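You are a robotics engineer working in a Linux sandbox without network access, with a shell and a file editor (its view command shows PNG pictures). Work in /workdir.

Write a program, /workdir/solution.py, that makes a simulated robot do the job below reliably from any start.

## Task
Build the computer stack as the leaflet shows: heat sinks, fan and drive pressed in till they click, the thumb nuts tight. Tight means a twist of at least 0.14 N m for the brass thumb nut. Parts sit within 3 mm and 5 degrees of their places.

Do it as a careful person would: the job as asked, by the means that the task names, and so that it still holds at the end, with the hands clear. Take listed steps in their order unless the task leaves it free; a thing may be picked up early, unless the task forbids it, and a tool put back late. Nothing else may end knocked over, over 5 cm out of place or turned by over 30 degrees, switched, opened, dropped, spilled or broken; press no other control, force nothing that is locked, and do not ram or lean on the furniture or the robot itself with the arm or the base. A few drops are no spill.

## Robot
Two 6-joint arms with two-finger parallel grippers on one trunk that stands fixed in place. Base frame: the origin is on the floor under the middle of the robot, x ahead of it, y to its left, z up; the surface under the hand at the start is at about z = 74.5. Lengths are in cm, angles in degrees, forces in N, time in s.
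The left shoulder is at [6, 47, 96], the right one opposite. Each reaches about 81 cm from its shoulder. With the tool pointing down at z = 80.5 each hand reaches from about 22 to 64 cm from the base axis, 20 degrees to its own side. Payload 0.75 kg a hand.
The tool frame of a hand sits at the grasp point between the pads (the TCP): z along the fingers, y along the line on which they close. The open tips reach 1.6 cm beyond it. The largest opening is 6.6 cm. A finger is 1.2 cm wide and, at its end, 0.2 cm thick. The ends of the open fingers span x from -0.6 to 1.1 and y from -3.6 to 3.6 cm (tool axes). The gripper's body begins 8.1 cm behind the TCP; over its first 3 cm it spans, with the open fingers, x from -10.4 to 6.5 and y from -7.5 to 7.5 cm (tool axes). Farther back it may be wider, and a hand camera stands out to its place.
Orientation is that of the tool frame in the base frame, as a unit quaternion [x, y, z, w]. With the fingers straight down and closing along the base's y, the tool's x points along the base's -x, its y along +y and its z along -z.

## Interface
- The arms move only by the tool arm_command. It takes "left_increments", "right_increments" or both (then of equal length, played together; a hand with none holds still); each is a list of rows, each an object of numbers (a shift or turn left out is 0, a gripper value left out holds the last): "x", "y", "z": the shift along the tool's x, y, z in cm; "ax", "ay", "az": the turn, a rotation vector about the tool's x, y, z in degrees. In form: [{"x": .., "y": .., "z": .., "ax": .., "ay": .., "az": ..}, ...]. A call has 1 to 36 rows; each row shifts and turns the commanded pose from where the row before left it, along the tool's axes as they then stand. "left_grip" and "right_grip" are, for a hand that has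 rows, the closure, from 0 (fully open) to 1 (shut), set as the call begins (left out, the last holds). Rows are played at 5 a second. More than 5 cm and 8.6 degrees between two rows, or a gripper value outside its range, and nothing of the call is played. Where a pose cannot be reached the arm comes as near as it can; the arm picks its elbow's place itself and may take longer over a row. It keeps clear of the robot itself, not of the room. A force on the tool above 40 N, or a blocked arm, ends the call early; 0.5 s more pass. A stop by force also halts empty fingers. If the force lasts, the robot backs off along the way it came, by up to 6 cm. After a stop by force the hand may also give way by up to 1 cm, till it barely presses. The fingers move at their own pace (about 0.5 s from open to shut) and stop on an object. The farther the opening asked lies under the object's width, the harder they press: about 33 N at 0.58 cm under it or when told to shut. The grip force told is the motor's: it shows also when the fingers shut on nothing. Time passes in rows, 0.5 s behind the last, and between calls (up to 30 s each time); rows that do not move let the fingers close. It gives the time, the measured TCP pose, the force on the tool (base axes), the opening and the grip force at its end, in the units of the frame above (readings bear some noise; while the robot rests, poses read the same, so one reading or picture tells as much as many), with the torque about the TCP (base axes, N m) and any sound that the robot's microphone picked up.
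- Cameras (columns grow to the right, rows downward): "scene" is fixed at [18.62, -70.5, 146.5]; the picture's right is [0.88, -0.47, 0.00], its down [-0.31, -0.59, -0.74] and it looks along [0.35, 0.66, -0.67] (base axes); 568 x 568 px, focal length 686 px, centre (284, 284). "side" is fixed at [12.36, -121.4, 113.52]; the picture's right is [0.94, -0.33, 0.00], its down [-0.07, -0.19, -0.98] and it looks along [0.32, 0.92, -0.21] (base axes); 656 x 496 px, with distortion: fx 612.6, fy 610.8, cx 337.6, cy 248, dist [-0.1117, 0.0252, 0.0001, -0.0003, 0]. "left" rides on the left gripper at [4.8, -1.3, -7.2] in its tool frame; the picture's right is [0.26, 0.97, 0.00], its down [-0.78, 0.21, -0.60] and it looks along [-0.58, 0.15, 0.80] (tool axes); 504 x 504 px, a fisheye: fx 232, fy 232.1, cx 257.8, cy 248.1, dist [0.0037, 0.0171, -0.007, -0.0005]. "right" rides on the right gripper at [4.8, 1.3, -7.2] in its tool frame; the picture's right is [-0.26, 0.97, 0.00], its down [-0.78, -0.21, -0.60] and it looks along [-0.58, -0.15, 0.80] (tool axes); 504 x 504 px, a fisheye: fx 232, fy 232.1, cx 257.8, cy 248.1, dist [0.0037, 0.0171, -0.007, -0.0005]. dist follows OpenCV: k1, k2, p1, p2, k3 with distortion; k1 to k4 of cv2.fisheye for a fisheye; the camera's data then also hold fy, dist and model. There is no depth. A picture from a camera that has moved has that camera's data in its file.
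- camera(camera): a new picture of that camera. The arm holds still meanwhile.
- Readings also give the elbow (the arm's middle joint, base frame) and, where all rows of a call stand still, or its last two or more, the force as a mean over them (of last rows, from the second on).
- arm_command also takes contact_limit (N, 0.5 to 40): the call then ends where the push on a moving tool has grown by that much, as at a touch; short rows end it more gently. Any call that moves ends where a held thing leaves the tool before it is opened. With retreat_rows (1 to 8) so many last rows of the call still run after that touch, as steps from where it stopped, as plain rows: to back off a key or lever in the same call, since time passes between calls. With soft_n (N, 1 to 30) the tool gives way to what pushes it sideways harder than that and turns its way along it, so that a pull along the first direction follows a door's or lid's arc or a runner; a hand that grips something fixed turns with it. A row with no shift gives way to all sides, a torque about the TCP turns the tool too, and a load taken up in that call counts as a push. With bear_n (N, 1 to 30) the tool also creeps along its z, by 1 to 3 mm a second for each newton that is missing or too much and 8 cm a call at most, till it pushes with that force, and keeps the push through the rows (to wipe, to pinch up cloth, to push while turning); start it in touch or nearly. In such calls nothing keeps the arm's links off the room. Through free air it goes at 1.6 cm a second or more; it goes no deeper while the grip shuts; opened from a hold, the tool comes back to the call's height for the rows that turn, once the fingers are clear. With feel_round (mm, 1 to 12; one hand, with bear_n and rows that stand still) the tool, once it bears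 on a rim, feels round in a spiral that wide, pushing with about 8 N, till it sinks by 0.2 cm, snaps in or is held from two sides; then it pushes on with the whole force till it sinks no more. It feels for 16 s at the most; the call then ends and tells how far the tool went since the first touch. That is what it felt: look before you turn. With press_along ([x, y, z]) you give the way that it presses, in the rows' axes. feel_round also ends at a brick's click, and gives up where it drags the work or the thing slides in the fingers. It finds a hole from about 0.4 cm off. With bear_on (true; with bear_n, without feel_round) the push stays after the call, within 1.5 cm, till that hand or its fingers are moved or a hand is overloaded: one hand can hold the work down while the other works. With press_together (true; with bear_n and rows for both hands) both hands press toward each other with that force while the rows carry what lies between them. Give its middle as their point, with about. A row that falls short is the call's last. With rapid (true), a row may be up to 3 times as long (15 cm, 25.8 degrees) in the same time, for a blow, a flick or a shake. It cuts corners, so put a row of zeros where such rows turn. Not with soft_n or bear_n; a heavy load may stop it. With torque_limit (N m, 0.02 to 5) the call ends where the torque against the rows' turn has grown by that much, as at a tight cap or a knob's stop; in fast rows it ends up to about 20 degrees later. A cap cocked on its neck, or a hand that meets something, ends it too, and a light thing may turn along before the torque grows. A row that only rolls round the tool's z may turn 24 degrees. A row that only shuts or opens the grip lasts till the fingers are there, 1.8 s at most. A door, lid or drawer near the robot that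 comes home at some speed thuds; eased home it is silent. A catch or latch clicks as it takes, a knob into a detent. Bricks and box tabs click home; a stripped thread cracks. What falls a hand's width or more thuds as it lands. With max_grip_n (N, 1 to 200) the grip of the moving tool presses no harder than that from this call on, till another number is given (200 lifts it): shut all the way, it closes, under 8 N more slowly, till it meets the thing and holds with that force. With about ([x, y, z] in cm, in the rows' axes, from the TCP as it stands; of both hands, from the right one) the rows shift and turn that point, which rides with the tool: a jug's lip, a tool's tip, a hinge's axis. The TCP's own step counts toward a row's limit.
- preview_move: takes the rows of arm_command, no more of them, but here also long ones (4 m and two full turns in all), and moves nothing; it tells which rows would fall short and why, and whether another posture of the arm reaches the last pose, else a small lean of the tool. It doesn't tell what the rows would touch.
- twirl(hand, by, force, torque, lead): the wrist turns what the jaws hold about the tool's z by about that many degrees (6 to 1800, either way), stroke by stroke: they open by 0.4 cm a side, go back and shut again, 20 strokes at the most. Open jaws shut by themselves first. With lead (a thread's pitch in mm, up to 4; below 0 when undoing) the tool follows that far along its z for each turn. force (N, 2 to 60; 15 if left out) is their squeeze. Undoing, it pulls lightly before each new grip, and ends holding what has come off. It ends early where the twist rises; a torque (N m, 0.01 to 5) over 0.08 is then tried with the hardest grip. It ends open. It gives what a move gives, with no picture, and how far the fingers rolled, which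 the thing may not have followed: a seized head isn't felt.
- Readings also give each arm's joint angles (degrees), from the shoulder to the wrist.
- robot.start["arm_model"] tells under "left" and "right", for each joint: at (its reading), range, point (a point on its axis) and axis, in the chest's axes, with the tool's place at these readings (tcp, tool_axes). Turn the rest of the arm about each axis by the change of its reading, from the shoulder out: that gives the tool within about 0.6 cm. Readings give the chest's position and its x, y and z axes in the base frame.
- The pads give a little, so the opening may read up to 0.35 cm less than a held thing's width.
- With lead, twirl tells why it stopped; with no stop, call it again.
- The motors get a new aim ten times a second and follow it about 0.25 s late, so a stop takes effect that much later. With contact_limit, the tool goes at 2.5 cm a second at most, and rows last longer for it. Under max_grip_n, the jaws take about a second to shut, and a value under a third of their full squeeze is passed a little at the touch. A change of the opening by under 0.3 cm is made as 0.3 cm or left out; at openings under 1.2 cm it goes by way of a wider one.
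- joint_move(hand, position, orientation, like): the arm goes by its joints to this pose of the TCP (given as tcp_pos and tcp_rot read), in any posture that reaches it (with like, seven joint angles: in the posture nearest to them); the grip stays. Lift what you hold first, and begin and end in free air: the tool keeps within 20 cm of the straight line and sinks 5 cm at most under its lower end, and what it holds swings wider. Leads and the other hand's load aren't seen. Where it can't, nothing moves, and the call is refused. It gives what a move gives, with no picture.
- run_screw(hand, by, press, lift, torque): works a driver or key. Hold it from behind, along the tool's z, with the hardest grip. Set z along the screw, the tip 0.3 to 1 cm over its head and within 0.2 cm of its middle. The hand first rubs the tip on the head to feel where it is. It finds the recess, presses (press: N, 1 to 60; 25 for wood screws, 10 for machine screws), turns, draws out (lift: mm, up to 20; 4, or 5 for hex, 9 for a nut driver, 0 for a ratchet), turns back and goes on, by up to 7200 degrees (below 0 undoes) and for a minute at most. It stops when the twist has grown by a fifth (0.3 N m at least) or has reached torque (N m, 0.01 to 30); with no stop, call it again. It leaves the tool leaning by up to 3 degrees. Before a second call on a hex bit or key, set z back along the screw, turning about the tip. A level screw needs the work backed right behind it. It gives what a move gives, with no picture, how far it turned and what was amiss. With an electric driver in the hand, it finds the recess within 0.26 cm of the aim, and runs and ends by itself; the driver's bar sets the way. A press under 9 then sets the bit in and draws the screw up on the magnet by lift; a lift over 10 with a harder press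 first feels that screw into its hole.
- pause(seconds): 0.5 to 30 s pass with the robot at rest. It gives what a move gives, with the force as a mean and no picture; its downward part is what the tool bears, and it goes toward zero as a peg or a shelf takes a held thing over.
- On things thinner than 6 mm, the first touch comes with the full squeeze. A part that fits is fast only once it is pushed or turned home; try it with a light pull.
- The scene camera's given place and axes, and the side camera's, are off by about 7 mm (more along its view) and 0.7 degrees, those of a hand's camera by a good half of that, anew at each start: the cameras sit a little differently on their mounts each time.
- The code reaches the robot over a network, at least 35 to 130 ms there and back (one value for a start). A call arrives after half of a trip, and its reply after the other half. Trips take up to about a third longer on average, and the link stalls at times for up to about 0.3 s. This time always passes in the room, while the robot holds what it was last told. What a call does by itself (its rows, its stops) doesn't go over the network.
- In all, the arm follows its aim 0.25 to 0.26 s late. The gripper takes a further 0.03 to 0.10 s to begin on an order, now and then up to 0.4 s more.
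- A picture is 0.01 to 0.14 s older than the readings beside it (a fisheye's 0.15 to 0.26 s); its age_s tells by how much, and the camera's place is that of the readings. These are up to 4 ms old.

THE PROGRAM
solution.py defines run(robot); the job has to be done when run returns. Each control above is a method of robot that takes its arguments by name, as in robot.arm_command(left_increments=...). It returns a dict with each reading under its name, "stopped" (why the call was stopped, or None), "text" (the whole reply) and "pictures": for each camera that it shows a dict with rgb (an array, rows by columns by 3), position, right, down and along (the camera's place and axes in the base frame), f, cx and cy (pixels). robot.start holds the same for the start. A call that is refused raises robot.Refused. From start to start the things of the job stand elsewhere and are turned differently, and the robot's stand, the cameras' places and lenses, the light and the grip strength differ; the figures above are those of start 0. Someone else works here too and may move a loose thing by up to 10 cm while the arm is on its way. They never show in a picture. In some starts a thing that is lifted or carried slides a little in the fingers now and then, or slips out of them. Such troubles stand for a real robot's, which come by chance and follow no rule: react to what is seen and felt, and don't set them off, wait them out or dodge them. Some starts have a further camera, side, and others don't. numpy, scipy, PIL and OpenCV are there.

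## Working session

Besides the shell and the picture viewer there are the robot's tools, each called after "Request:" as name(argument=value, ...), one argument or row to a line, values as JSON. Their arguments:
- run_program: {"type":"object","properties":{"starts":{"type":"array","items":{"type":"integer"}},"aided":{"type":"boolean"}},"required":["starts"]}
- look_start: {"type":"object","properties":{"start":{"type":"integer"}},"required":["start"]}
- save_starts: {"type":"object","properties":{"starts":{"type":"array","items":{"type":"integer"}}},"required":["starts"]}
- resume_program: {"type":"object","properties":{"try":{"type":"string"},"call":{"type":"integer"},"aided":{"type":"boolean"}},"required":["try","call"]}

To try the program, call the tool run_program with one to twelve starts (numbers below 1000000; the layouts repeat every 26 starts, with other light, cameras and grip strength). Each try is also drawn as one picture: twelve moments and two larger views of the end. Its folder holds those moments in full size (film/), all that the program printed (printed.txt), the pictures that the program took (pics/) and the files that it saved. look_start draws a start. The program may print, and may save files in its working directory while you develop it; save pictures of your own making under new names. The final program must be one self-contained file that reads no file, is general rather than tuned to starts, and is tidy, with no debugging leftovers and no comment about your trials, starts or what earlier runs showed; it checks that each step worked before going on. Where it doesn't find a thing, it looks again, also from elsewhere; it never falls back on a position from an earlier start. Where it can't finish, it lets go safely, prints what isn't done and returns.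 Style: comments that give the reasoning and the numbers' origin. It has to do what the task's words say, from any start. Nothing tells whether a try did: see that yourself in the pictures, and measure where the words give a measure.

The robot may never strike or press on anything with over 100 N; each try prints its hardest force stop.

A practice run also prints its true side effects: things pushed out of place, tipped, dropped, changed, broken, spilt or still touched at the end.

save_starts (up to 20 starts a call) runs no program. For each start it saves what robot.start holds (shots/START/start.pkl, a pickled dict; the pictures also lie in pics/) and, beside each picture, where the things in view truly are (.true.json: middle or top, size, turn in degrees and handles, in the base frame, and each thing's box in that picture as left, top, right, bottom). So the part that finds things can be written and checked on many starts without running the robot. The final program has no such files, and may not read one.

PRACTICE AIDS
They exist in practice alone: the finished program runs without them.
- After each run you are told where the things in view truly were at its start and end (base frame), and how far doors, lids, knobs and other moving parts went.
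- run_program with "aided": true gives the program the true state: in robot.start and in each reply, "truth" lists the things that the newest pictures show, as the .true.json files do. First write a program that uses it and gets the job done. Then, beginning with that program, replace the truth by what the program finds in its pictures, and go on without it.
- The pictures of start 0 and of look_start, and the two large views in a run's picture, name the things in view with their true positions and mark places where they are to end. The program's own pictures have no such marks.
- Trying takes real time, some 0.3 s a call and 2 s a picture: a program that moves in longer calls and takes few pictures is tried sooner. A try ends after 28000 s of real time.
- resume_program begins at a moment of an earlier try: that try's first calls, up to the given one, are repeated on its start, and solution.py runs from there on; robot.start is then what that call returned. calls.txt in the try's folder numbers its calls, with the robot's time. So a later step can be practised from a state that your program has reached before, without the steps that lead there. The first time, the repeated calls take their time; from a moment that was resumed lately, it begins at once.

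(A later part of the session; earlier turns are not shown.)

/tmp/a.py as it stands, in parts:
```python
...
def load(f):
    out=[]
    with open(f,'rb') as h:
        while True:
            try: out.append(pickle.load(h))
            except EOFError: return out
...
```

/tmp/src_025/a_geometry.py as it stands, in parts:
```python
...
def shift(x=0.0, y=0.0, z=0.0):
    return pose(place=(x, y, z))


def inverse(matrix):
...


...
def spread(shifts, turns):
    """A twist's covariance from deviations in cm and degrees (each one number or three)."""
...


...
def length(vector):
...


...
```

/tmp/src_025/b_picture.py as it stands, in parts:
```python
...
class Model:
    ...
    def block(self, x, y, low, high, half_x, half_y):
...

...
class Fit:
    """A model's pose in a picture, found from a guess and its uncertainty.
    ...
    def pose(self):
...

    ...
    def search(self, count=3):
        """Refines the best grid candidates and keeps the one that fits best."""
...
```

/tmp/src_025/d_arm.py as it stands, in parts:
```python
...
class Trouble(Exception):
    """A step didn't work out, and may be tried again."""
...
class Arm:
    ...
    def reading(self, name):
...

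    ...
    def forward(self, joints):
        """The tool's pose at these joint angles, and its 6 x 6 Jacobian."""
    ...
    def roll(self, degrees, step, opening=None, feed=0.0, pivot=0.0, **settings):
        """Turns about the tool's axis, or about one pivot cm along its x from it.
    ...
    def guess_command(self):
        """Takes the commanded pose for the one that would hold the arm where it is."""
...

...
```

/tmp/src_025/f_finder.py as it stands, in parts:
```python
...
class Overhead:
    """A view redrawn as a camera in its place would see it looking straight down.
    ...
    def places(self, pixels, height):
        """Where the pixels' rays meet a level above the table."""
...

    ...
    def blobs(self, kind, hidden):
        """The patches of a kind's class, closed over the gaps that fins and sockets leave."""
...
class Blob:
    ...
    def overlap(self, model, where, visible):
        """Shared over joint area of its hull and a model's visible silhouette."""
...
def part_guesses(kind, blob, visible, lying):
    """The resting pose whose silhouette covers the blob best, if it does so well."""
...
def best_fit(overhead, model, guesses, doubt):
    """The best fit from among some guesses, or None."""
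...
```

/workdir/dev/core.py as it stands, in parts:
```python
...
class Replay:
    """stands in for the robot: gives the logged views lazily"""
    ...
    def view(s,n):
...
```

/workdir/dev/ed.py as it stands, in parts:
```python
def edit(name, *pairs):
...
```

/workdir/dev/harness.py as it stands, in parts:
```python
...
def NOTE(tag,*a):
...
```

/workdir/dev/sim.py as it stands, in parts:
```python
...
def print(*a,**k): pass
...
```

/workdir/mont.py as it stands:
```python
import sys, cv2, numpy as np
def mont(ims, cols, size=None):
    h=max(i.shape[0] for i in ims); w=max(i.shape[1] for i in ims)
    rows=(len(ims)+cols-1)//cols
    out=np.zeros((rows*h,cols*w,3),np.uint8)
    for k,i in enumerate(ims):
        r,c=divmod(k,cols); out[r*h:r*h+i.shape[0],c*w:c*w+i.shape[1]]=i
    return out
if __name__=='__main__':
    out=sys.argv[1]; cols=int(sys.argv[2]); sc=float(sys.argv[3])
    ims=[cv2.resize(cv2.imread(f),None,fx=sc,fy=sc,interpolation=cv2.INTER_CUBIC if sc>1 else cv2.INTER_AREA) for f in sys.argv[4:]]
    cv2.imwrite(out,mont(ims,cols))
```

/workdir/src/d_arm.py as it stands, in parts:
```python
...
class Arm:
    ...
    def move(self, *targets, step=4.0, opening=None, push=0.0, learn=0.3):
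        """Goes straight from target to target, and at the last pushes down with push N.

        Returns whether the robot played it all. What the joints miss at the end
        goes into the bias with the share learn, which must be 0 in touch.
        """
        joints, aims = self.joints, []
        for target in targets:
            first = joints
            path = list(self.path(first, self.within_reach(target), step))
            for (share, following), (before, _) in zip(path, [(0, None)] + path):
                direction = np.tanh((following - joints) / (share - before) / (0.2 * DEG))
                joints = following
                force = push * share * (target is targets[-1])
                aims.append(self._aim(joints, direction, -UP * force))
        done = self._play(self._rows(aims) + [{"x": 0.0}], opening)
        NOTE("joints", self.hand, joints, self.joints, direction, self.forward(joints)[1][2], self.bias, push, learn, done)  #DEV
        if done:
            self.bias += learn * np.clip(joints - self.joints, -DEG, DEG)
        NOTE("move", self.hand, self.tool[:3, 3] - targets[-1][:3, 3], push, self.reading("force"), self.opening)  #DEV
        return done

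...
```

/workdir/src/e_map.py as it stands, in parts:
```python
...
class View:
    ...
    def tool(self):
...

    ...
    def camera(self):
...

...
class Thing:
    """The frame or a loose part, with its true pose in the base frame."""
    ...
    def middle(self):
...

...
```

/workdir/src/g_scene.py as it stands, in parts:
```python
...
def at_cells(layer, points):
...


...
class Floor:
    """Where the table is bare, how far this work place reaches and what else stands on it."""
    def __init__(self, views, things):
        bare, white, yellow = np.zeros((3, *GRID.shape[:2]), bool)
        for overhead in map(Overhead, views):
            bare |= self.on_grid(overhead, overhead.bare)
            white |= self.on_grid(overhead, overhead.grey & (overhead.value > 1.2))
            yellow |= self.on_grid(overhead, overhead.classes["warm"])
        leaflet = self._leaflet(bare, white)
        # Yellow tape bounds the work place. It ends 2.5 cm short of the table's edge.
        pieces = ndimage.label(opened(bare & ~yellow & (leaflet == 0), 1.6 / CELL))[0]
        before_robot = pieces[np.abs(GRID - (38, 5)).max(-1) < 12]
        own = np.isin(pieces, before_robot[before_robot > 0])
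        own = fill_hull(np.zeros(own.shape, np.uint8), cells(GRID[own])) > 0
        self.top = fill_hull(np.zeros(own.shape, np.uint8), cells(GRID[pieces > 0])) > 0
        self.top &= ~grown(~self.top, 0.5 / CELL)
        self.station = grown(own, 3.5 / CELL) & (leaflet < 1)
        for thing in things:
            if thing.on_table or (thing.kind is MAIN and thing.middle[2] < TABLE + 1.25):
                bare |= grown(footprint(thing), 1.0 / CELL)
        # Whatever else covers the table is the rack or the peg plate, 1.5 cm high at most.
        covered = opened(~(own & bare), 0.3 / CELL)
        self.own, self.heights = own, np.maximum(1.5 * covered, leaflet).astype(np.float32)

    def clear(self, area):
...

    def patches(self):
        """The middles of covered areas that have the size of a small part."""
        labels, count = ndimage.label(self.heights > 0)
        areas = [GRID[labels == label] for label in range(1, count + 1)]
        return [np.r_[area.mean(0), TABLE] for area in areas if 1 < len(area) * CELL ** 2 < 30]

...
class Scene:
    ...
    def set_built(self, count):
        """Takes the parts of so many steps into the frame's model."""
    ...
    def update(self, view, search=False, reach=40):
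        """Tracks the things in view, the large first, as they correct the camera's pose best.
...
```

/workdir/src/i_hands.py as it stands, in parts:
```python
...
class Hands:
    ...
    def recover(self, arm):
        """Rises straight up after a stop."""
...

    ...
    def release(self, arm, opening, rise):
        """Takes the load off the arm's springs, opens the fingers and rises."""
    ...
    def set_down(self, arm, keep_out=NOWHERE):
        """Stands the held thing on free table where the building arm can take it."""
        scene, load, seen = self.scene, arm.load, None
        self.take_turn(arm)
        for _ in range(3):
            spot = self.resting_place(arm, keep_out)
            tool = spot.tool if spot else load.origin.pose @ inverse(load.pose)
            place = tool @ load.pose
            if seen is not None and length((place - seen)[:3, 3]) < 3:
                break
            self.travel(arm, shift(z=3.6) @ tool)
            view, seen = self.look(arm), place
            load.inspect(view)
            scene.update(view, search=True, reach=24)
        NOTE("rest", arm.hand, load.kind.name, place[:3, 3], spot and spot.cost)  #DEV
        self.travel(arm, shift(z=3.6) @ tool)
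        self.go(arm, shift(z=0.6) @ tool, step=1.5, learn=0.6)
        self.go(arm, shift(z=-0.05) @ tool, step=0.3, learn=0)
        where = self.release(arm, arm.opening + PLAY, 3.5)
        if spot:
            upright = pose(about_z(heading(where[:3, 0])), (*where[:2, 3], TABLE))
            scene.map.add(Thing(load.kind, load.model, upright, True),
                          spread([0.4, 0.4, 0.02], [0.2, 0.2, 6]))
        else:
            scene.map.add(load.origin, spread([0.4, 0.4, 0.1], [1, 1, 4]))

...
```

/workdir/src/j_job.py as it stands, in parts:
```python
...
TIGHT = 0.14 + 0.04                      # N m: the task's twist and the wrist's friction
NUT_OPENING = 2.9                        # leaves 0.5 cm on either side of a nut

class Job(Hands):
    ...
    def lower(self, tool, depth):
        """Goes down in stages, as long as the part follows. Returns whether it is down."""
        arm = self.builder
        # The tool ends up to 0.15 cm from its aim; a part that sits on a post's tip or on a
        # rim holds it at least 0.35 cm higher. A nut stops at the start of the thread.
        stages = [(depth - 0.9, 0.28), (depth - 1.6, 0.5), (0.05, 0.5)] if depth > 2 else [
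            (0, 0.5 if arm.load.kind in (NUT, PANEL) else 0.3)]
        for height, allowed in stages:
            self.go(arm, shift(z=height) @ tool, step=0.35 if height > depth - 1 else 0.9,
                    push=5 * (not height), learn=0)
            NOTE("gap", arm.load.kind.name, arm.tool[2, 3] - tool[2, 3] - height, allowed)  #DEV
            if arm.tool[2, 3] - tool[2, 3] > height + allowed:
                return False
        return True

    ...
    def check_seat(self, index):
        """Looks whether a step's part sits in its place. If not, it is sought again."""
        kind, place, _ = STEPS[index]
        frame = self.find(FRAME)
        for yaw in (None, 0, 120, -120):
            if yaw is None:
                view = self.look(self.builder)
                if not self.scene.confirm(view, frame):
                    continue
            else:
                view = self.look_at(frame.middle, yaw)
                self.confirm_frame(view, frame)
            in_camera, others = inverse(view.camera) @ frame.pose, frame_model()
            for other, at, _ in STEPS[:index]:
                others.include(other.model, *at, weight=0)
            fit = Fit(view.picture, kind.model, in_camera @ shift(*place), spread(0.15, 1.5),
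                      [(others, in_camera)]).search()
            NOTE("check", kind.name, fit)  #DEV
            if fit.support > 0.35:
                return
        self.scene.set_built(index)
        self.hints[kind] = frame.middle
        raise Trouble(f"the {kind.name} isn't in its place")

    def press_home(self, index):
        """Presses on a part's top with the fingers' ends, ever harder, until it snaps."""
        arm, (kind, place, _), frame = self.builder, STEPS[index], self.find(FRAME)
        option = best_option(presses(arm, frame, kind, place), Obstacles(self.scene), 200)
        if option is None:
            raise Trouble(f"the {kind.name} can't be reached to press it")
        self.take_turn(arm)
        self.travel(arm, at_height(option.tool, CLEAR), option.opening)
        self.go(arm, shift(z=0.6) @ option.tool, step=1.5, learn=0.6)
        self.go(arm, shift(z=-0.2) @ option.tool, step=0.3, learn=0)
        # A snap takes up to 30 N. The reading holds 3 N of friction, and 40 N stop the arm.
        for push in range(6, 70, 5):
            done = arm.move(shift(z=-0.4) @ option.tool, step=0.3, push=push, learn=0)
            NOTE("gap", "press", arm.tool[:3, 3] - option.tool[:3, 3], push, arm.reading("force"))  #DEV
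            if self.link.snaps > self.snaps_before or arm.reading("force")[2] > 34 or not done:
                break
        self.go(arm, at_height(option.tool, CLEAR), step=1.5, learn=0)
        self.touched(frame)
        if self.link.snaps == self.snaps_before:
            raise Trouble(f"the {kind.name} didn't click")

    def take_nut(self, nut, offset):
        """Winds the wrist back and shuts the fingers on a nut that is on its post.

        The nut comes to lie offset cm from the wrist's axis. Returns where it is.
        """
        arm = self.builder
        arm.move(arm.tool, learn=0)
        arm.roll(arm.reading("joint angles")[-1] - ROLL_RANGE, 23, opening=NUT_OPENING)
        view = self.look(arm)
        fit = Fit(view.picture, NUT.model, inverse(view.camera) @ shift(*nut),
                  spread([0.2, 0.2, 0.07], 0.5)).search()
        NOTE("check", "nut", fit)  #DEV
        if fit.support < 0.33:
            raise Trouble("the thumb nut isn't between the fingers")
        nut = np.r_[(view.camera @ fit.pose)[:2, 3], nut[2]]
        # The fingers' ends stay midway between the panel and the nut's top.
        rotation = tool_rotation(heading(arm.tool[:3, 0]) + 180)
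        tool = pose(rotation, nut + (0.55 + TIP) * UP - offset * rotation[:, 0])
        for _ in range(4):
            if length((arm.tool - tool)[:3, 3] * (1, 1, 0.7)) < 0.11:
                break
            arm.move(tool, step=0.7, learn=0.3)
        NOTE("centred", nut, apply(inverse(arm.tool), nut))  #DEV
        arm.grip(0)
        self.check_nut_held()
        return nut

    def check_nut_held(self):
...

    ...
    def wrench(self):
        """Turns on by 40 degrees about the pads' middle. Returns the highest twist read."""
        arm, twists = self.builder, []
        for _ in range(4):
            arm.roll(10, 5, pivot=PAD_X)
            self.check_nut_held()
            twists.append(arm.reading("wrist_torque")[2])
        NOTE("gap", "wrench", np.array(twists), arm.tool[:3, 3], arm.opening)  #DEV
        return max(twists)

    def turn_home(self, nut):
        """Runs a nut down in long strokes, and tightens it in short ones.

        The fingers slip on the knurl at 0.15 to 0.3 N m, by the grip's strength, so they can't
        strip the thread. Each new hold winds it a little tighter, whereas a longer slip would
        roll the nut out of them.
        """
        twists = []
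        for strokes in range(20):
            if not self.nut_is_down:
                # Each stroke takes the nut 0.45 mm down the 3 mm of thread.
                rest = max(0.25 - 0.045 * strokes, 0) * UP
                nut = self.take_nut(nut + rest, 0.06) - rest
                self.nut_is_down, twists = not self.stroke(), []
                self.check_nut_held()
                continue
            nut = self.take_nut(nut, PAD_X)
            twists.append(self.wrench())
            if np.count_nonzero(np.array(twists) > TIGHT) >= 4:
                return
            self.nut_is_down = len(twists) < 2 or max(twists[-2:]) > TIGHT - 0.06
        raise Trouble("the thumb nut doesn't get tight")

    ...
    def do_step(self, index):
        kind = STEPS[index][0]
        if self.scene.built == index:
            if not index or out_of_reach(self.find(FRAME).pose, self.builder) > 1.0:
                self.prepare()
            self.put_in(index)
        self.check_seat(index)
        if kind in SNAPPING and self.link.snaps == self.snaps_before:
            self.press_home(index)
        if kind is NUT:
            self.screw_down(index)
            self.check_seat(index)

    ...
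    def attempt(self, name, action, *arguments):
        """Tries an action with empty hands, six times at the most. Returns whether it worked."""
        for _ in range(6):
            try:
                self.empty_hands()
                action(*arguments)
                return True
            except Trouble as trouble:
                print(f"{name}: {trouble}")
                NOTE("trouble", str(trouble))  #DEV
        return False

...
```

```bash
cd /workdir && grep -n trouble runs/027_start52/notes.txt runs/027_start59/notes.txt | cut -c1-140; n=$(grep -n "doesn't go" runs/027_start52/notes.txt | head -1 | cut -d: -f1); sed -n "$((n-120)),$((n))p" runs/027_start52/notes.txt | grep -vE " move | track [^f]| track fan" | cut -c1-150
```

```text
runs/027_start52/notes.txt:238:111 t232 trouble the large heat sink isn't where it was
runs/027_start52/notes.txt:581:330 t607 trouble the long spacer isn't where it was
runs/027_start52/notes.txt:693:393 t685 trouble the long spacer doesn't go into its place
runs/027_start52/notes.txt:1461:1058 t1757 trouble the thumb nut slipped out of the fingers
runs/027_start59/notes.txt:131:35 t87 trouble the short spacer isn't where it was
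runs/027_start59/notes.txt:406:187 t314 trouble the long spacer doesn't go into its place
runs/027_start59/notes.txt:726:398 t641 trouble the frame isn't where it was
330 t607 track frame sup 0.57 exp 528 sur 1 True
330 t607 trouble the long spacer isn't where it was
332 t614 track frame sup 0.70 exp 779 sur 2 True
332 t614 new long spacer sup 0.41 exp 70 sur 17 0.55 23.36 [57.7  24.73 74.91]
334 t618 track frame sup 0.63 exp 611 sur 2 True
334 t618 grasp left long spacer [36.89  6.75 75.99] 0.00 0.10
338 t623 closed 1.25 1.40 [0.02 0.06 0.1 ][0.1 0.  0.1] True
340 t625 load long spacer sup 0.64 exp 38 sur 2 [-0.34  0.09  0.54][ 0.3  2.9 -0. ] [0.2  0.07 4.02]
340 t625 seat long spacer 1.60
342 t627 track frame sup 0.72 exp 886 sur 2 True
342 t627 load long spacer sup 0.69 exp 38 sur 0 [0.01 0.02 0.01][ 0.2 -0.3 -0. ] [0.19 0.08 4.03]
345 t631 settle 2 0.05 [-0.    0.05 -0.03]
346 t633 gap long spacer 0.26 0.28
347 t634 gap long spacer 0.94 0.50
349 t635 track frame sup 0.72 exp 872 sur 3 True
349 t635 load long spacer sup 0.68 exp 38 sur 0 [-0.01  0.    0.01][ 0.1  0.1 -0. ] [0.19 0.08 4.05]
351 t638 settle 1 0.06 [-0.05  0.03 -0.01]
352 t640 gap long spacer 0.23 0.28
353 t641 gap long spacer 0.95 0.50
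355 t642 track frame sup 0.72 exp 866 sur 1 True
355 t642 load long spacer sup 0.62 exp 38 sur 0 [-0.01  0.    0.01][ 0.2  0.1 -0. ] [0.18 0.07 4.06]
357 t644 settle 1 0.05 [-0.05  0.   -0.04]
358 t646 gap long spacer 0.23 0.28
359 t648 gap long spacer 0.94 0.50
361 t649 track frame sup 0.73 exp 867 sur 2 True
361 t649 load long spacer sup 0.67 exp 38 sur 0 [-0.01  0.01  0.01][-0.   0.2  0. ] [0.18 0.08 4.07]
365 t653 settle 3 0.05 [0.02 0.04 0.14]
366 t655 gap long spacer 0.22 0.28
367 t656 gap long spacer 0.93 0.50
369 t658 track frame sup 0.72 exp 854 sur 6 True
369 t658 load long spacer sup 0.66 exp 38 sur 0 [-0.01  0.01  0.01][ 0.2  0.2 -0. ] [0.19 0.07 4.08]
373 t662 settle 3 0.06 [-0.05  0.02  0.02]
374 t664 gap long spacer 0.22 0.28
375 t666 gap long spacer 0.87 0.50
377 t667 track frame sup 0.73 exp 871 sur 1 True
377 t667 load long spacer sup 0.68 exp 41 sur 1 [-0.14  0.    0.03][-0.3  3.7  0. ] [0.31 0.09 4.08]
382 t672 settle 4 0.07 [-0.06 -0.02 -0.07]
383 t674 gap long spacer 0.36 0.28
385 t675 track frame sup 0.74 exp 806 sur 2 True
385 t675 load long spacer sup 0.72 exp 41 sur 0 [-0.    0.    0.01][ 0. -0. -0.] [0.3  0.09 4.09]
390 t681 settle 4 0.07 [0.03 0.06 0.04]
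391 t683 gap long spacer 0.17 0.28
392 t684 gap long spacer 0.88 0.50
393 t685 trouble the long spacer doesn't go into its place
```

```bash
cd /workdir && grep -h trouble runs/027_start{46,55,57,58,47}/notes.txt | cut -c1-100; for r in 46 55 57; do echo == $r; grep -B7 -A0 "isn't between" runs/027_start$r/notes.txt | grep -v " move " | cut -c1-150 | head -12; done
```

```text
215 t430 trouble the small heat sink has slid in the fingers
262 t514 trouble the fingers missed the long spacer
917 t1632 trouble the thumb nut isn't between the fingers
228 t440 trouble the long spacer isn't where it was
682 t1167 trouble the frame isn't where it was
825 t1391 trouble the thumb nut isn't between the fingers
828 t1401 trouble the frame isn't where it was
855 t1444 trouble the thumb nut isn't between the fingers
593 t1126 trouble the short spacer isn't where it was
1020 t1818 trouble the thumb nut isn't between the fingers
82 t175 trouble the large heat sink isn't where it was
617 t1030 trouble the top panel slipped out of the fingers
78 t149 trouble the large heat sink isn't where it was
192 t348 trouble the long spacer has slid in the fingers
== 46
904 t1619 centred [38.44  2.7  81.3 ] [0.44 0.03 2.09]
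909 t1624 gap wrench [0.27 0.24 0.09 0.11] [38.07  3.19 83.46] 1.76
912 t1627 check nut sup 0.12 exp 40 sur 4 [ 0.11 -0.4  -0.01][ 0.  0. -0.]
917 t1632 trouble the thumb nut isn't between the fingers
== 55
812 t1377 centred [56.7  29.48 81.23] [0.45 0.02 1.9 ]
817 t1382 gap wrench [0.17 0.25 0.25 0.27] [56.41 29.32 83.35] 1.76
820 t1385 check nut sup 0.12 exp 40 sur 1 [-0.1  -0.22 -0.01][ 0. -0. -0.]
825 t1391 trouble the thumb nut isn't between the fingers
--
842 t1430 centred [56.65 28.63 81.25] [ 0.42 -0.05  1.96]
847 t1435 gap wrench [0.23 0.24 0.19 0.15] [56.48 28.77 83.69] 1.74
850 t1439 check nut sup 0.11 exp 40 sur 4 [0.01 0.38 0.01][-0.  0. -0.]
855 t1444 trouble the thumb nut isn't between the fingers
== 57
1007 t1805 centred [53.98 17.11 81.4 ] [ 0.32 -0.03  2.12]
1012 t1810 gap wrench [0.15 0.24 0.18 0.05] [53.74 17.31 83.78] 1.76
1015 t1813 check nut sup 0.33 exp 36 sur 12 [-0.   -0.69 -0.05][ 0. -0.  0.]
1020 t1818 trouble the thumb nut isn't between the fingers
```

```bash
cd /workdir && for a in "55 67[0-9]|68[0-9]|69[0-9]" "55 82[5-9]|83[0-5]" "59 39[0-9]|40[0-9]"; do set -- $a; echo == $1; grep -E "^($2) " runs/027_start$1/notes.txt | grep -vE " move |track (thumb|short|long|fan|drive|top|add)" | cut -c1-130 | head -16; done
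```

```text
== 55
674 t1153 gap wrench [0.27 0.25 0.18 0.15] [52.02 19.32 83.72] 1.76
680 t1158 track frame sup 0.11 exp 790 sur 16 False
682 t1167 track frame sup 0.11 exp 389 sur 16 False
682 t1167 trouble the frame isn't where it was
684 t1170 track frame sup 0.15 exp 604 sur 16 False
684 t1170 new thumb nut sup 0.39 exp 40 sur 3 0.61 37.81 [55.7  16.21 74.27]
686 t1178 track frame sup 0.13 exp 652 sur 12 False
686 t1178 new frame sup 0.66 exp 727 sur 0 0.09 22.58 [52.19 25.14 74.56]
687 t1178 track frame sup 0.65 exp 728 sur 3 True
687 t1178 check thumb nut sup 0.57 exp 40 sur 0 [-0.04  0.03 -0.01][-0.4 -0.3 -0. ]
692 t1188 check nut sup 0.64 exp 40 sur 1 [-0.02 -0.   -0.07][-0.  0. -0.]
693 t1190 centred [51.93 19.19 81.31] [0.35 0.07 2.22]
698 t1195 gap wrench [0.14 0.34 0.18 0.12] [51.94 19.69 83.45] 1.76
== 55
825 t1391 trouble the thumb nut isn't between the fingers
826 t1391 track frame sup 0.13 exp 680 sur 6 False
828 t1401 track frame sup 0.15 exp 395 sur 16 False
828 t1401 trouble the frame isn't where it was
830 t1405 track frame sup 0.45 exp 554 sur 31 False
830 t1405 new thumb nut sup 0.35 exp 35 sur 1 0.63 37.37 [49.69 19.41 75.34]
830 t1405 new thumb nut sup 0.69 exp 30 sur 1 0.66 47.51 [42.2  27.04 74.46]
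830 t1405 new thumb nut sup 0.38 exp 40 sur 4 0.54 38.07 [62.13 28.46 74.25]
832 t1414 track frame sup 0.37 exp 726 sur 28 False
832 t1414 new frame sup 0.65 exp 759 sur 0 0.08 22.63 [50.83 26.99 74.47]
833 t1414 track frame sup 0.64 exp 754 sur 2 True
833 t1414 check thumb nut sup 0.81 exp 40 sur 1 [ 0.04  0.08 -0.08][-0.3  0.3 -0. ]
== 59
390 t625 closed 4.09 4.20 [ 0.05 -0.02  0.03][0.1 0.2 0.4] True
392 t626 load drive sup 0.80 exp 74 sur 0 [0.06 0.01 0.02][ 0.2 -0.4 -0.1] [ 0.4  -0.    2.27]
392 t626 seat drive 1.44
395 t637 track frame sup 0.55 exp 566 sur 15 True
395 t637 load drive sup 0.70 exp 74 sur 1 [-0.03  0.03  0.06][0.1 0.2 0.1] [0.38 0.03 2.33]
398 t641 track frame sup 0.55 exp 546 sur 22 False
398 t641 trouble the frame isn't where it was
400 t647 track frame sup 0.67 exp 409 sur 1 True
402 t651 load drive sup 0.77 exp 74 sur 1 [ 0.03  0.   -0.06][ 0.2 -0.  -0. ] [0.4  0.02 2.26]
402 t651 track frame sup 0.52 exp 502 sur 6 True
402 t651 rest left drive [35.5 17.5 74.5] 0.04
```

```bash
cd /workdir && for r in 46 47 52 55 57 58 59; do echo == $r; grep -E "gap wrench| step 1[5-9]" runs/027_start$r/notes.txt | sed -E 's/^[0-9]+ t[0-9]+ (gap wrench )?//; s/\] \[.*/]/; s/0\././g; s/ +/ /g' | tr '\n' ' ' | sed 's/step/\nstep/g'; echo; done
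```

```text
== 46

step 15 [.18 .12 .26 .17] [.16 .03 .16 .2 ] [.27 .07 .16 .28] [.28 .21 .09 .28] 
step 16 [.13 .04 .17 .29] [.27 .24 .09 .11] [.16 .27 .12 .17] [.13 .25 .16 .08] [.08 .24 .25 .11] [.11 .2 .29 .11] 
step 17 [.02 .31 .2 .01] [.14 .27 .15 .06] [.15 .3 .25 .11] [.06 .29 .17 .15] 
step 18 [.28 .13 .06 .23] [.18 .15 .08 .18] [.19 .29 .1 .21] [.19 .25 .15 .12] [.13 .24 .17 .12] 
step 19 
== 47

step 15 [.12 .26 .18 .13] [.14 .08 .19 .11] [.14 .09 .22 .22] [.1 .09 .25 .25] 
step 16 [.15 .2 .14 .06] [.07 .22 .13 .12] [.08 .19 .16 .07] [.07 .17 .22 .11] 
step 17 [.23 .08 .2 .23] [.25 .17 .18 .2 ] [.25 .17 .11 .25] [.29 .17 .14 .15] 
step 18 [.11 .21 .11 .08] [.04 .27 .17 .1 ] [-.01 .22 .21 .08] [.12 .17 .19 .09] 
step 19 
== 52

step 15 [.25 .31 .11 .16] [.05 .2 .25 .15] [.14 .22 .22 .11] [.17 .19 .27 .13] 
step 16 [.1 .09 .25 .13] [.14 .08 .23 .13] [.13 .09 .3 .19] [.24 .06 .17 .26] 
step 17 [.23 .08 .06 .29] [.25 .17 .09 .24] [.23 .11 .01 .23] [.3 .24 .12 .18] 
step 18 [.07 .19 .21 .1 ] [.11 .25 .2 .09] [.1 .25 .2 .1 ] [.11 .21 .29 .08] 
step 19 
== 55

step 15 [.02 .21 .25 .18] [.13 .15 .3 .17] [.22 .11 .23 .27] [.27 .25 .18 .15] [.14 .34 .18 .12] [.11 .18 .27 .14] [.11 .19 .27 .11] [.17 .17 .3 .25] 
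step 16 [.17 .25 .25 .27] [.23 .24 .19 .15] [.23 .27 .13 .13] [.2 .3 .24 .18] [.1 .27 .21 .14] [.12 .28 .21 .04] 
step 17 [.21 .23 .09 .27] [.27 .28 .17 .27] [.2 .24 .21 .26] [.16 .25 .18 .2 ] 
step 18 [.19 .26 .24 .12] [.12 .18 .22 .08] [.2 .11 .26 .16] [.2 .11 .25 .25] 
step 19 
== 57

step 15 [.23 .18 .07 .22] [.21 .2 .11 .27] [.21 .19 .12 .14] [.24 .19 .04 .17] 
step 16 [.1 .21 .18 .07] [.12 .05 .22 .08] [.13 .03 .17 .24] [.21 .11 .14 .23] 
step 17 [.15 .04 .14 .17] [.24 .19 .05 .15] [.15 .24 .18 .05] [.09 .28 .1 .08] [.05 .22 .19 .08] [.02 .19 .2 .03] [.1 .19 .21 .15] 
step 18 [.15 .2 .04 .16] [.15 .21 .15 .08] [.05 .23 .15 .03] [.08 .15 .14 .16] [.09 .14 .26 .08] 
step 19 
== 58

step 15 [.15 .21 .22 .27] [.26 .21 .12 .24] [.21 .24 .15 .18] [.16 .28 .11 .1 ] 
step 16 [.13 .22 .18 .08] [.13 .27 .22 .06] [.08 .25 .18 .12] [.1 .21 .16 .13] 
step 17 [.21 .11 .12 .19] [.21 .19 .13 .27] [.26 .15 .17 .3 ] [.3 .2 .11 .32] 
step 18 [.15 .08 .2 .2 ] [.21 .2 .1 .24] [.24 .19 .11 .19] [.24 .21 .16 .18] 
step 19 
== 59

step 15 [.2 .14 .1 .33] [.24 .16 .17 .28] [.28 .13 .08 .16] [.32 .15 .08 .16] 
step 16 [ .2 .17 .07 -.06] [.03 .21 .11 .05] [-.02 .23 .16 .11] [.15 .09 .15 .15] [.23 .05 .15 .18] 
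step 17 [.1 .11 .24 .15] [.21 .11 .2 .22] [.17 .13 .12 .23] [.24 .1 .11 .19] 
step 18 [.13 .14 .15 .23] [.27 .23 .14 .18] [.09 .19 .05 .16] [.11 .25 .17 .01] 
step 19 
```

```bash
cd /workdir && cp -r src /tmp/src_028 && cat dev/ed.py && cat > /tmp/e1.py <<'E'
exec(open('/workdir/dev/ed.py').read())
edit('g_scene',
('''        self.own, self.heights = own, np.maximum(1.5 * covered, leaflet).astype(np.float32)
''','''        # The robot keeps its hands off its stand, up to x = 20.5 and 9.8 cm over the table.
        stand = 9.8 * (GRID[..., 0] < 20.5)
        self.own, self.heights = own, np.max([1.5 * covered, leaflet, stand], 0).astype(np.float32)
'''))
edit('d_arm',
('''        if done:
            self.bias += learn * np.clip(joints - self.joints, -DEG, DEG)
''','''        if done and learn and length((self.forward(joints)[0] - self.tool)[:3, 3]) > 1.3:
            # Friction leaves 0.7 cm at the most, so the robot has cut the way short.
            self.guess_command()
            done = False
        if done:
            self.bias += learn * np.clip(joints - self.joints, -DEG, DEG)
'''))
edit('i_hands',
('''        where = self.release(arm, arm.opening + PLAY, 3.5)
''','''        if arm.tool[2, 3] > tool[2, 3] + 0.5:
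            scene.floor.block(place[:3, 3])
            self.recover(arm)
            raise Trouble(f"the {load.kind.name} doesn't come down on the table")
        where = self.release(arm, arm.opening + PLAY, 3.5)
'''))
edit('g_scene',
('''    def patches(self):
''','''    def block(self, place):
        """Enters something unknown that has been felt at a place."""
        near = np.linalg.norm(GRID - place[:2], axis=-1) < 1.5
        self.heights[near] = np.maximum(self.heights[near], 1.6)

    def patches(self):
'''))
edit('j_job',
('''        # The tool ends up to 0.15 cm from its aim; a part that sits on a post's tip or on a
        # rim holds it at least 0.35 cm higher. A nut stops at the start of the thread.
        stages = [(depth - 0.9, 0.28), (depth - 1.6, 0.5), (0.05, 0.5)] if depth > 2 else [
            (0, 0.5 if arm.load.kind in (NUT, PANEL) else 0.3)]
''','''        # The tool ends up to 0.15 cm from its aim; a part that is caught on a post or on a rim
        # holds it at least 0.25 cm higher. The large sink rests on its clips, a nut on its thread.
        stages = [(depth - 0.9, 0.28), (depth - 1.6, 0.5), (0.05, 0.5)] if depth > 2 else [
            (0, {LARGE_SINK: 0.3, NUT: 0.5}.get(arm.load.kind, 0.17))]
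'''),
('''        """Looks whether a step's part sits in its place. If not, it is sought again."""
''','''        """Looks for a step's part in its place and returns its pose. Else it is sought again."""
'''),
('''            if fit.support > 0.35:
                return
        self.scene.set_built(index)
        self.hints[kind] = frame.middle
        raise Trouble(f"the {kind.name} isn't in its place")
''','''            if fit.support > 0.35:
                # A board that lies flat shows no corner more than 0.12 cm high.
                rise = fit.twist[2] + np.abs(fit.twist[[4, 3]]) @ kind.size[:2] / 2
                if kind in BOARDS and rise > 0.2:
                    self.take_back(index, view.camera @ fit.pose, "is caught above its place")
                return view.camera @ fit.pose
        self.scene.set_built(index)
        self.hints[kind] = frame.middle
        raise Trouble(f"the {kind.name} isn't in its place")

    def take_back(self, index, where, fault):
        """Counts a part that sits badly as loose again, so that it is put in anew."""
        kind = STEPS[index][0]
        self.scene.set_built(index)
        self.scene.map.add(Thing(kind, kind.model, where), spread(0.1, 1))
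        raise Trouble(f"the {kind.name} {fault}")
'''),
('''        if self.link.snaps == self.snaps_before:
            raise Trouble(f"the {kind.name} didn't click")
''',''),
('''        self.check_seat(index)
        if kind in SNAPPING and self.link.snaps == self.snaps_before:
            self.press_home(index)
''','''        self.check_seat(index)
        if kind in SNAPPING and self.link.snaps == self.snaps_before:
            self.press_home(index)
            if self.link.snaps == self.snaps_before:
                self.take_back(index, self.check_seat(index), "didn't click")
'''),
('''        fit = Fit(view.picture, NUT.model, inverse(view.camera) @ shift(*nut),
                  spread([0.2, 0.2, 0.07], 0.5)).search()
        NOTE("check", "nut", fit)  #DEV
        if fit.support < 0.33:
            raise Trouble("the thumb nut isn't between the fingers")
''','''        # The last push may have turned the whole frame a little.
        for doubt in (0.2, 0.6):
            fit = Fit(view.picture, NUT.model, inverse(view.camera) @ shift(*nut),
                      spread([doubt, doubt, 0.07], 0.5)).search()
            NOTE("check", "nut", fit)  #DEV
            if fit.support > 0.4:
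                break
        if fit.support < 0.33:
            raise Trouble("the thumb nut isn't between the fingers")
'''),
('''        """Turns on by 40 degrees about the pads' middle. Returns the highest twist read."""
        arm, twists = self.builder, []
        for _ in range(4):
            arm.roll(10, 5, pivot=PAD_X)
            self.check_nut_held()
            twists.append(arm.reading("wrist_torque")[2])
''','''        """Turns on by up to 40 degrees about the pads' middle. Returns the highest twist read."""
        arm, twists = self.builder, []
        while len(twists) < 4 and max(twists, default=0) < AMPLY_TIGHT:
            arm.roll(10, 5, pivot=PAD_X)
            self.check_nut_held()
            twists.append(arm.reading("wrist_torque")[2])
'''),
('''            if np.count_nonzero(np.array(twists) > TIGHT) >= 4:
                return
''','''            if sum(int(twist > TIGHT) + int(twist > AMPLY_TIGHT) for twist in twists) >= 4:
                return
'''),
('''NUT_OPENING = 2.9 ''','''AMPLY_TIGHT = 0.255                      # about where the whole frame begins to turn along
NUT_OPENING = 2.9 '''),
('''"""Tries an action with empty hands, six times at the most. Returns whether it worked."""
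        for _ in range(6):''','''"""Tries an action with empty hands, eight times at the most. Returns whether it worked."""
        for _ in range(8):'''))
E
python /tmp/e1.py; grep -n "def refine" -A40 src/b_picture.py | head -120
```

```text
def edit(name, *pairs):
    p=f'/workdir/src/{name}.py'; s=open(p).read()
    for a,b in pairs:
        assert s.count(a)==1,(name,a,s.count(a)); s=s.replace(a,b)
    open(p,'w').write(s)
def between(name,a,b,new):
    p=f'/workdir/src/{name}.py'; s=open(p).read(); i=s.index(a); j=s.index(b,i) if b else len(s)
    open(p,'w').write(s[:i]+new+s[j:])
341:    def refine(self, reaches=(3, 2, 2, 1.5)):
342-        for reach in reaches:
343-            sighting, slopes = self.sighting()
344-            if len(slopes) < 6:
345-                self.support = self.found = self.expected = 0.0
346-                return self
347-            offsets, steps = sighting.match(reach)
348-            slopes = np.einsum("nk,nkj->nj", sighting.normals, slopes)
349-            # Steps of under some 6 grey levels drown in the grain. Neighbouring points
350-            # share their errors, so each counts as if it were good to 0.7 px only.
351-            trust = sighting.weights * steps ** 2 / (steps ** 2 + 60)
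352-            change = np.zeros(6)
353-            for width in (reach, reach / 2, max(reach / 4, 0.5)):
354-                misses = offsets - slopes @ change
355-                weights = trust / (1 + (misses / width) ** 2) ** 2 / 0.7 ** 2
356-                information = (slopes.T * weights) @ slopes + self.prior
357-                change = np.linalg.solve(
358-                    information, (slopes.T * weights) @ offsets - self.prior @ self.twist)
359-            self.twist = self.twist + change
360-        self.covariance = np.linalg.inv(information)
361-        self.expected = sighting.weights.sum()
362-        self.found = trust @ np.exp(-0.5 * ((offsets - slopes @ change) / 0.6) ** 2)
363-        self.support = self.found / self.expected
364-        return self
365-
366-    @property
367-    def surprise(self):
368-        """The squared distance from the guess, in standard deviations."""
369-        return self.twist @ self.prior @ self.twist
370-
371-    @property
372-    def merit(self):
373-        return self.found - 0.25 * self.expected - 0.5 * self.surprise
374-
375-    def search(self, count=3):
376-        """Refines the best grid candidates and keeps the one that fits best."""
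377-        results = []
378-        for _, twist in self.candidates(count):
379-            self.twist = twist
380-            self.refine((4, 3, 2))
381-            results.append((self.merit, self.twist))
```

```bash
cd /workdir && grep -E "thumb nut|trouble" runs/027_start49/notes.txt | tail -32 | cut -c1-130; cat dev/pv.py
```

```text
793 t1281 grasp left thumb nut [49.44 16.2  75.1 ] 0.00 0.03
799 t1289 load thumb nut sup 0.69 exp 21 sur 1 [-0.08  0.07  0.16][ 0.8  0.3 -0. ] [0.01 0.03 2.31]
799 t1289 seat thumb nut 0.67
802 t1301 load thumb nut sup 0.76 exp 21 sur 0 [-0.01  0.01  0.  ][ 0.1  0.  -0. ] [-0.    0.04  2.31]
805 t1312 load thumb nut sup 0.73 exp 21 sur 0 [-0.   -0.01  0.01][-0.  -0.1 -0. ] [-0.01  0.03  2.32]
808 t1316 gap thumb nut 0.17 0.50
814 t1324 check thumb nut sup 0.68 exp 40 sur 3 [-0.02  0.15  0.18][-0.3  0.1  0. ]
901 t1459 check thumb nut sup 0.75 exp 30 sur 2 [ 0.05  0.06 -0.17][-0.2  0.3  0. ]
904 t1474 track thumb nut sup 0.78 exp 40 sur 1 True
904 t1474 grasp right thumb nut [57.37 -2.54 75.08] 9.30 31.98
911 t1482 load thumb nut sup 0.71 exp 20 sur 1 [-0.08 -0.03 -0.01][-0.1  0.7  0.1] [ 0.65 -0.02  1.88]
913 t1486 load thumb nut sup 0.76 exp 21 sur 0 [-0.01 -0.01  0.01][ 0.   0.2 -0. ] [ 0.65 -0.03  1.89]
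920 t1511 load thumb nut sup 0.75 exp 21 sur 0 [-0.01 -0.    0.  ][-0.   0.1  0. ] [ 0.64 -0.03  1.89]
920 t1511 rest right thumb nut [25.  -5.  74.5] 0.12
930 t1536 track thumb nut sup 0.15 exp 40 sur 2 False
930 t1536 trouble the thumb nut isn't where it was
932 t1538 nudged thumb nut sup 0.54 exp 40 sur 5 [1.08 1.17 0.01][ 0.  0. -0.]
932 t1538 track thumb nut sup 0.54 exp 40 sur 5 True
934 t1542 track thumb nut sup 0.28 exp 40 sur 0 False
934 t1542 trouble the thumb nut isn't where it was
936 t1544 track thumb nut sup 0.51 exp 40 sur 0 True
938 t1548 track thumb nut sup 0.32 exp 40 sur 1 False
938 t1548 trouble the thumb nut isn't where it was
940 t1550 track thumb nut sup 0.53 exp 40 sur 0 True
942 t1554 track thumb nut sup 0.33 exp 40 sur 0 False
942 t1554 trouble the thumb nut isn't where it was
944 t1556 track thumb nut sup 0.54 exp 40 sur 0 True
946 t1560 track thumb nut sup 0.26 exp 40 sur 1 False
946 t1560 trouble the thumb nut isn't where it was
948 t1562 track thumb nut sup 0.56 exp 40 sur 0 True
950 t1566 track thumb nut sup 0.28 exp 40 sur 1 False
950 t1566 trouble the thumb nut isn't where it was
# pv.py run cols size halfbox n[:x,y]...  -> crops of logged pictures (by call number)
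import sys,pickle,cv2,numpy as np
sys.path.insert(0,'/workdir'); from mont import mont
log=pickle.load(open(f'/workdir/runs/{sys.argv[1]}/log.pkl','rb')); cols,size,half=map(int,sys.argv[2:5]); ims=[]
for a in sys.argv[5:]:
    n,*c=a.split(':'); p=list(log[int(n)][2]['pictures'].values())[0]['rgb']
    im=cv2.imdecode(p,1) if p.ndim<3 else p[...,::-1]
    x,y=map(int,c[0].split(',')) if c else (252,252); s=size/2/half
    im=cv2.warpAffine(np.ascontiguousarray(im),np.array([[s,0,-(x-half)*s],[0,s,-(y-half)*s]]),(size,size),flags=cv2.INTER_CUBIC)
    cv2.putText(im,n,(3,14),0,.5,(0,255,255),1); ims.append(im)
cv2.imwrite('/workdir/v/a.png',mont(ims,cols))
```

```bash
cd /workdir && python dev/pv.py 027_start49 3 360 110 930:252,200 932:252,130 934:252,200 936:252,130 946:252,200 948:252,130
```

```text
(no output)
```

View /workdir/v/a.png

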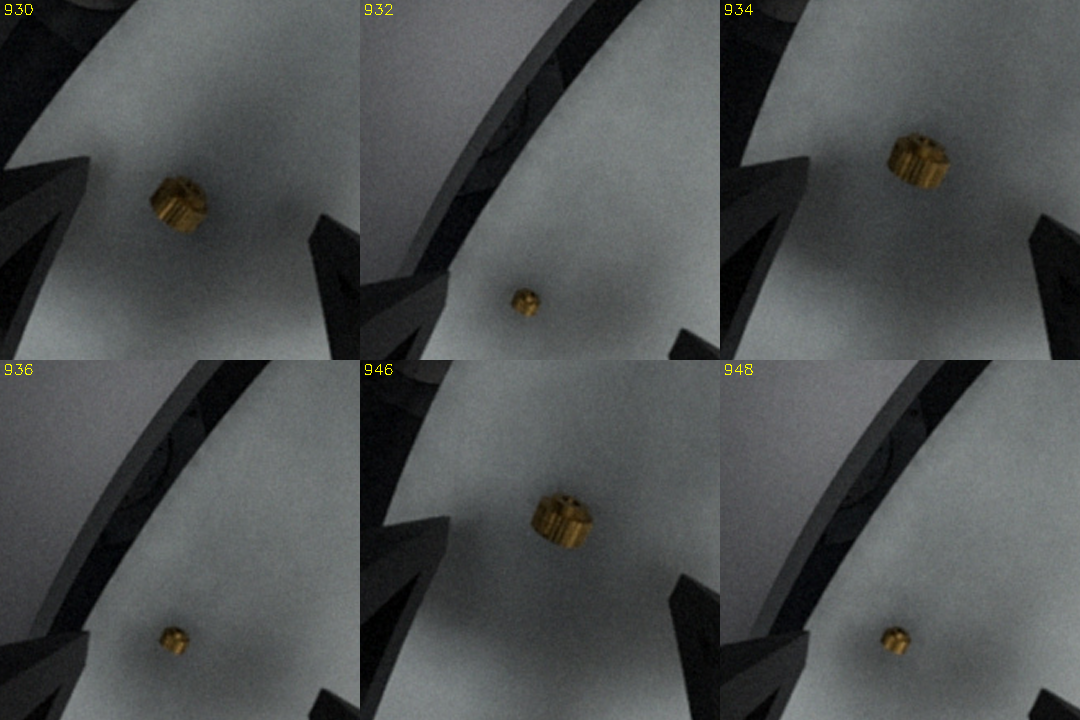

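```bash
cd /workdir && cat > dev/st.py <<'E'
# restores the job's state of a logged run offline: job,R=load(run,n); job.view(n)
exec(open('/workdir/dev/core.py').read())
def NOTE(tag,*a):
    if tag in SHOW: print(tag,*['sup %.2f exp %.0f sur %.0f'%(x.support,x.expected,x.surprise) if isinstance(x,Fit) else x for x in a])
SHOW=set()
def load(run,n):
    R=Replay(run); job=Job(R); R.link=job.link; R.arms={a.hand:a for a in job.arms}
    S=pickle.load(open(f'/workdir/runs/{run}/states.pkl','rb')); st=pickle.loads(S[max(k for k in S if k<=n)]); sc=job.scene
    for a,d in zip(job.arms,st['arms']): a.__dict__.update(d)
    K={k.name:k for k in KINDS}
    for nm,p,o,m,b in st['things']:
        t=Thing(K[nm],sc.models[K[nm]],p,o); t.misses,t.setbacks=m,b; sc.map.things.append(t)
    sc.map.covariance=st['cov']; sc.floor=Floor.__new__(Floor); sc.floor.__dict__.update(st['floor']); sc.set_built(st['built'])
    return job,R
E
python - <<'E'
exec(open('dev/st.py').read())
job,R=load('027_start49',930)
for n in (930,932,934,946):
    v=R.view(n); o=Overhead(v,job.scene.floor)
    for b in o.blobs(NUT,np.zeros_like(o.free)):
        p=o.places(b.hull.mean(0),1.)
        if length(p[:2]-(26,-4))>6: continue
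        print(n,p,'hue %.0f area %.1f'%(b.hue,b.area),'station',at_cells(job.scene.floor.station,p))
        for ly in (0,1):
            g=part_guesses(NUT,b,o.free,ly); f=best_fit(o,NUT.model,g,spread(.25,[2.5,2.5,7]))
            print('  ',ly,f and (round(f.support,2),f.expected,b.overlap(NUT.model,o.camera@f.pose,o.free),(o.camera@f.pose)[:3,2]))
E
sed -n 95,200p src/b_picture.py
```

```text
930 [25.38 -6.66 75.5 ] hue 37 area 3.7 station True
   0 (np.float64(0.28), np.float64(39.599999999999994), np.float64(0.8600823045267489), array([-0.01, -0.  ,  1.  ]))
   1 (np.float64(0.42), np.float64(39.599999999999994), np.float64(0.9037769784172662), array([-0.22,  0.98, -0.01]))
932 [25.27 -6.57 75.5 ] hue 36 area 2.9 station True
   0 (np.float64(0.54), np.float64(39.599999999999994), np.float64(0.7877813504823151), array([-0.01, -0.  ,  1.  ]))
   1 (np.float64(0.59), np.float64(39.599999999999994), np.float64(0.8673835125448028), array([-0.07,  1.  ,  0.02]))
934 [25.31 -6.64 75.5 ] hue 37 area 3.4 station True
   0 (np.float64(0.36), np.float64(39.599999999999994), np.float64(0.8360071301247772), array([-0.01,  0.  ,  1.  ]))
   1 (np.float64(0.44), np.float64(39.599999999999994), np.float64(0.900390625), array([-0.25,  0.97,  0.02]))
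946 [25.29 -6.61 75.5 ] hue 36 area 3.4 station True
   0 (np.float64(0.33), np.float64(39.599999999999994), np.float64(0.8207885304659498), array([-0.01,  0.  ,  1.  ]))
   1 (np.float64(0.56), np.float64(39.599999999999994), np.float64(0.8615232443125618), array([-0.14,  0.99, -0.01]))
RED = np.array([0.6, -0.35, -0.25])
BLUE = np.array([-0.6, 0, 0.6])
EITHER = np.zeros(3)


class Model:
    """A thing's markings, its outlines and its solids, as points along edges.

    A marking's point has a tangent, a direction into the face whose look is
    known, that look, and a weight. Ridges and rods show only where they form
    the outline. The solids hide what lies behind them.
    """

    def __init__(self, step=0.25):
        self.step = step
        self.points = np.zeros((0, 13))
        self.ridges = np.zeros((0, 16))
        self.rods = np.zeros((0, 9))
        self.solids = np.zeros((0, 7))

    def _add(self, points, tangents, inward, look, weight):
        block = np.zeros((len(points), 13))
        block[:, 0:3], block[:, 3:6], block[:, 6:9] = points, tangents, inward
        block[:, 9:12], block[:, 12] = look, weight
        self.points = np.vstack([self.points, block])

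    def line(self, a, b, inward, look, weight=1.0, count=None):
        a, b = np.array(a, float), np.array(b, float)
        count = count or max(2, round(length(b - a) / self.step))
        along = (np.arange(count) + 0.5)[:, None] / count
        self._add(a + along * (b - a), unit(b - a), inward, look, weight)

    def rectangle(self, x, y, z, half_x, half_y, look, corner=0.08, weight=1.0):
        for side in (-1, 1):
            self.line((x - half_x + corner, y + side * half_y, z),
                      (x + half_x - corner, y + side * half_y, z), (0, -side, 0), look, weight)
            self.line((x + side * half_x, y - half_y + corner, z),
                      (x + side * half_x, y + half_y - corner, z), (-side, 0, 0), look, weight)

    def circle(self, x, y, z, radius, look, count=16, weight=1.0):
        angles = np.arange(count) * 2 * np.pi / count
        outward = np.c_[np.cos(angles), np.sin(angles), np.zeros(count)]
        self._add(outward * radius + (x, y, z), np.cross(UP, outward), -outward, look, weight)

    def rod(self, x, y, low, high, radius, look, count=8, weight=1.0):
        for z in low + (np.arange(count) + 0.5) / count * (high - low):
            for side in (-1, 1):
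                self.rods = np.vstack([self.rods, [x, y, z, radius, side, *look, weight]])

    def _ridge(self, points, normal, other_normal, look):
        block = np.ones((len(points), 16))
        block[:, 0:3], block[:, 3:6] = points, unit(np.cross(normal, other_normal))
        block[:, 6:9], block[:, 9:12], block[:, 12:15] = normal, other_normal, look
        self.ridges = np.vstack([self.ridges, block])

    def box(self, half_x, half_y, height, look, corner=0.0, teeth=(0, 0)):
        """A block on the origin with its outline.

        Its upright edges may be rounded, and the edges of its top along x and y may
        be the tips of so many pins or fins, each 0.2 cm wide.
        """
        half, axes = np.array([half_x, half_y, height / 2]), np.eye(3)
        for along, first, second in ((0, 1, 2), (1, 0, 2), (2, 0, 1))[:2 if corner else 3]:
            for a, b in product((axes[first], -axes[first]), (axes[second], -axes[second])):
                count = max(2, round(2 * half[along] / self.step))
                run = np.linspace(-1, 1, count) * (half[along] - corner - 0.1)
                if b[2] > 0 and teeth[along]:
                    run = np.linspace(run[0], run[-1], teeth[along]).repeat(2)
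                self._ridge(run[:, None] * axes[along] + (a + b + UP) * half, a, b, look)
        self.block(0, 0, 0, height, half_x, half_y)

    def tube(self, radius, bore, height, look, top_look, bore_weight=0.7):
        angles = np.arange(24) * np.pi / 12
        outward = np.c_[np.cos(angles), np.sin(angles), np.zeros(24)]
        for z, normal, end in ((0, -UP, look), (height, UP, top_look)):
            self._ridge(outward * radius + z * UP, outward, normal, end)
            self.circle(0, 0, z, bore, DARK, count=14, weight=bore_weight)
        self.rod(0, 0, 0.1, height - 0.1, radius, look, count=round(height / self.step))
        self.drum(0, 0, 0, height, radius)

    def block(self, x, y, low, high, half_x, half_y):
        self.solids = np.vstack([self.solids, [x, y, low, high, half_x, half_y, 0]])

    def drum(self, x, y, low, high, radius):
        self.solids = np.vstack([self.solids, [x, y, low, high, radius, radius, 1]])

    def include(self, other, x=0.0, y=0.0, z=0.0, weight=1.0):
        """Adds another model at an offset; with weight 0 it only hides."""
        self.solids = np.vstack([self.solids, other.solids + [x, y, z, z, 0, 0, 0]])
        if weight:
            for name in ("points", "ridges", "rods"):
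                more = getattr(other, name).copy()
                more[:, :3] += x, y, z
                more[:, -1] *= weight
                setattr(self, name, np.vstack([getattr(self, name), more]))

    def corners(self):
        """For each solid, points whose convex hull it is."""
        square = np.array([(-1, -1), (1, -1), (1, 1), (-1, 1)])
        ring = np.c_[np.cos(np.arange(12) * np.pi / 6), np.sin(np.arange(12) * np.pi / 6)]
        for x, y, low, high, half_x, half_y, is_round in self.solids:
            rim = (ring if is_round else square) * (half_x, half_y) + (x, y)
            yield np.vstack([np.c_[rim, np.full(len(rim), z)] for z in (low, high)])

    def hides(self, points, eye, swell=-0.02):
        """Which points the solids (grown by swell) hide from the eye."""
```

```bash
cd /workdir && echo "exec(open('/workdir/dev/harness.py').read())" > solution.py && python -c "exec(open('dev/core.py').read())"
```

```text
(no output)
```

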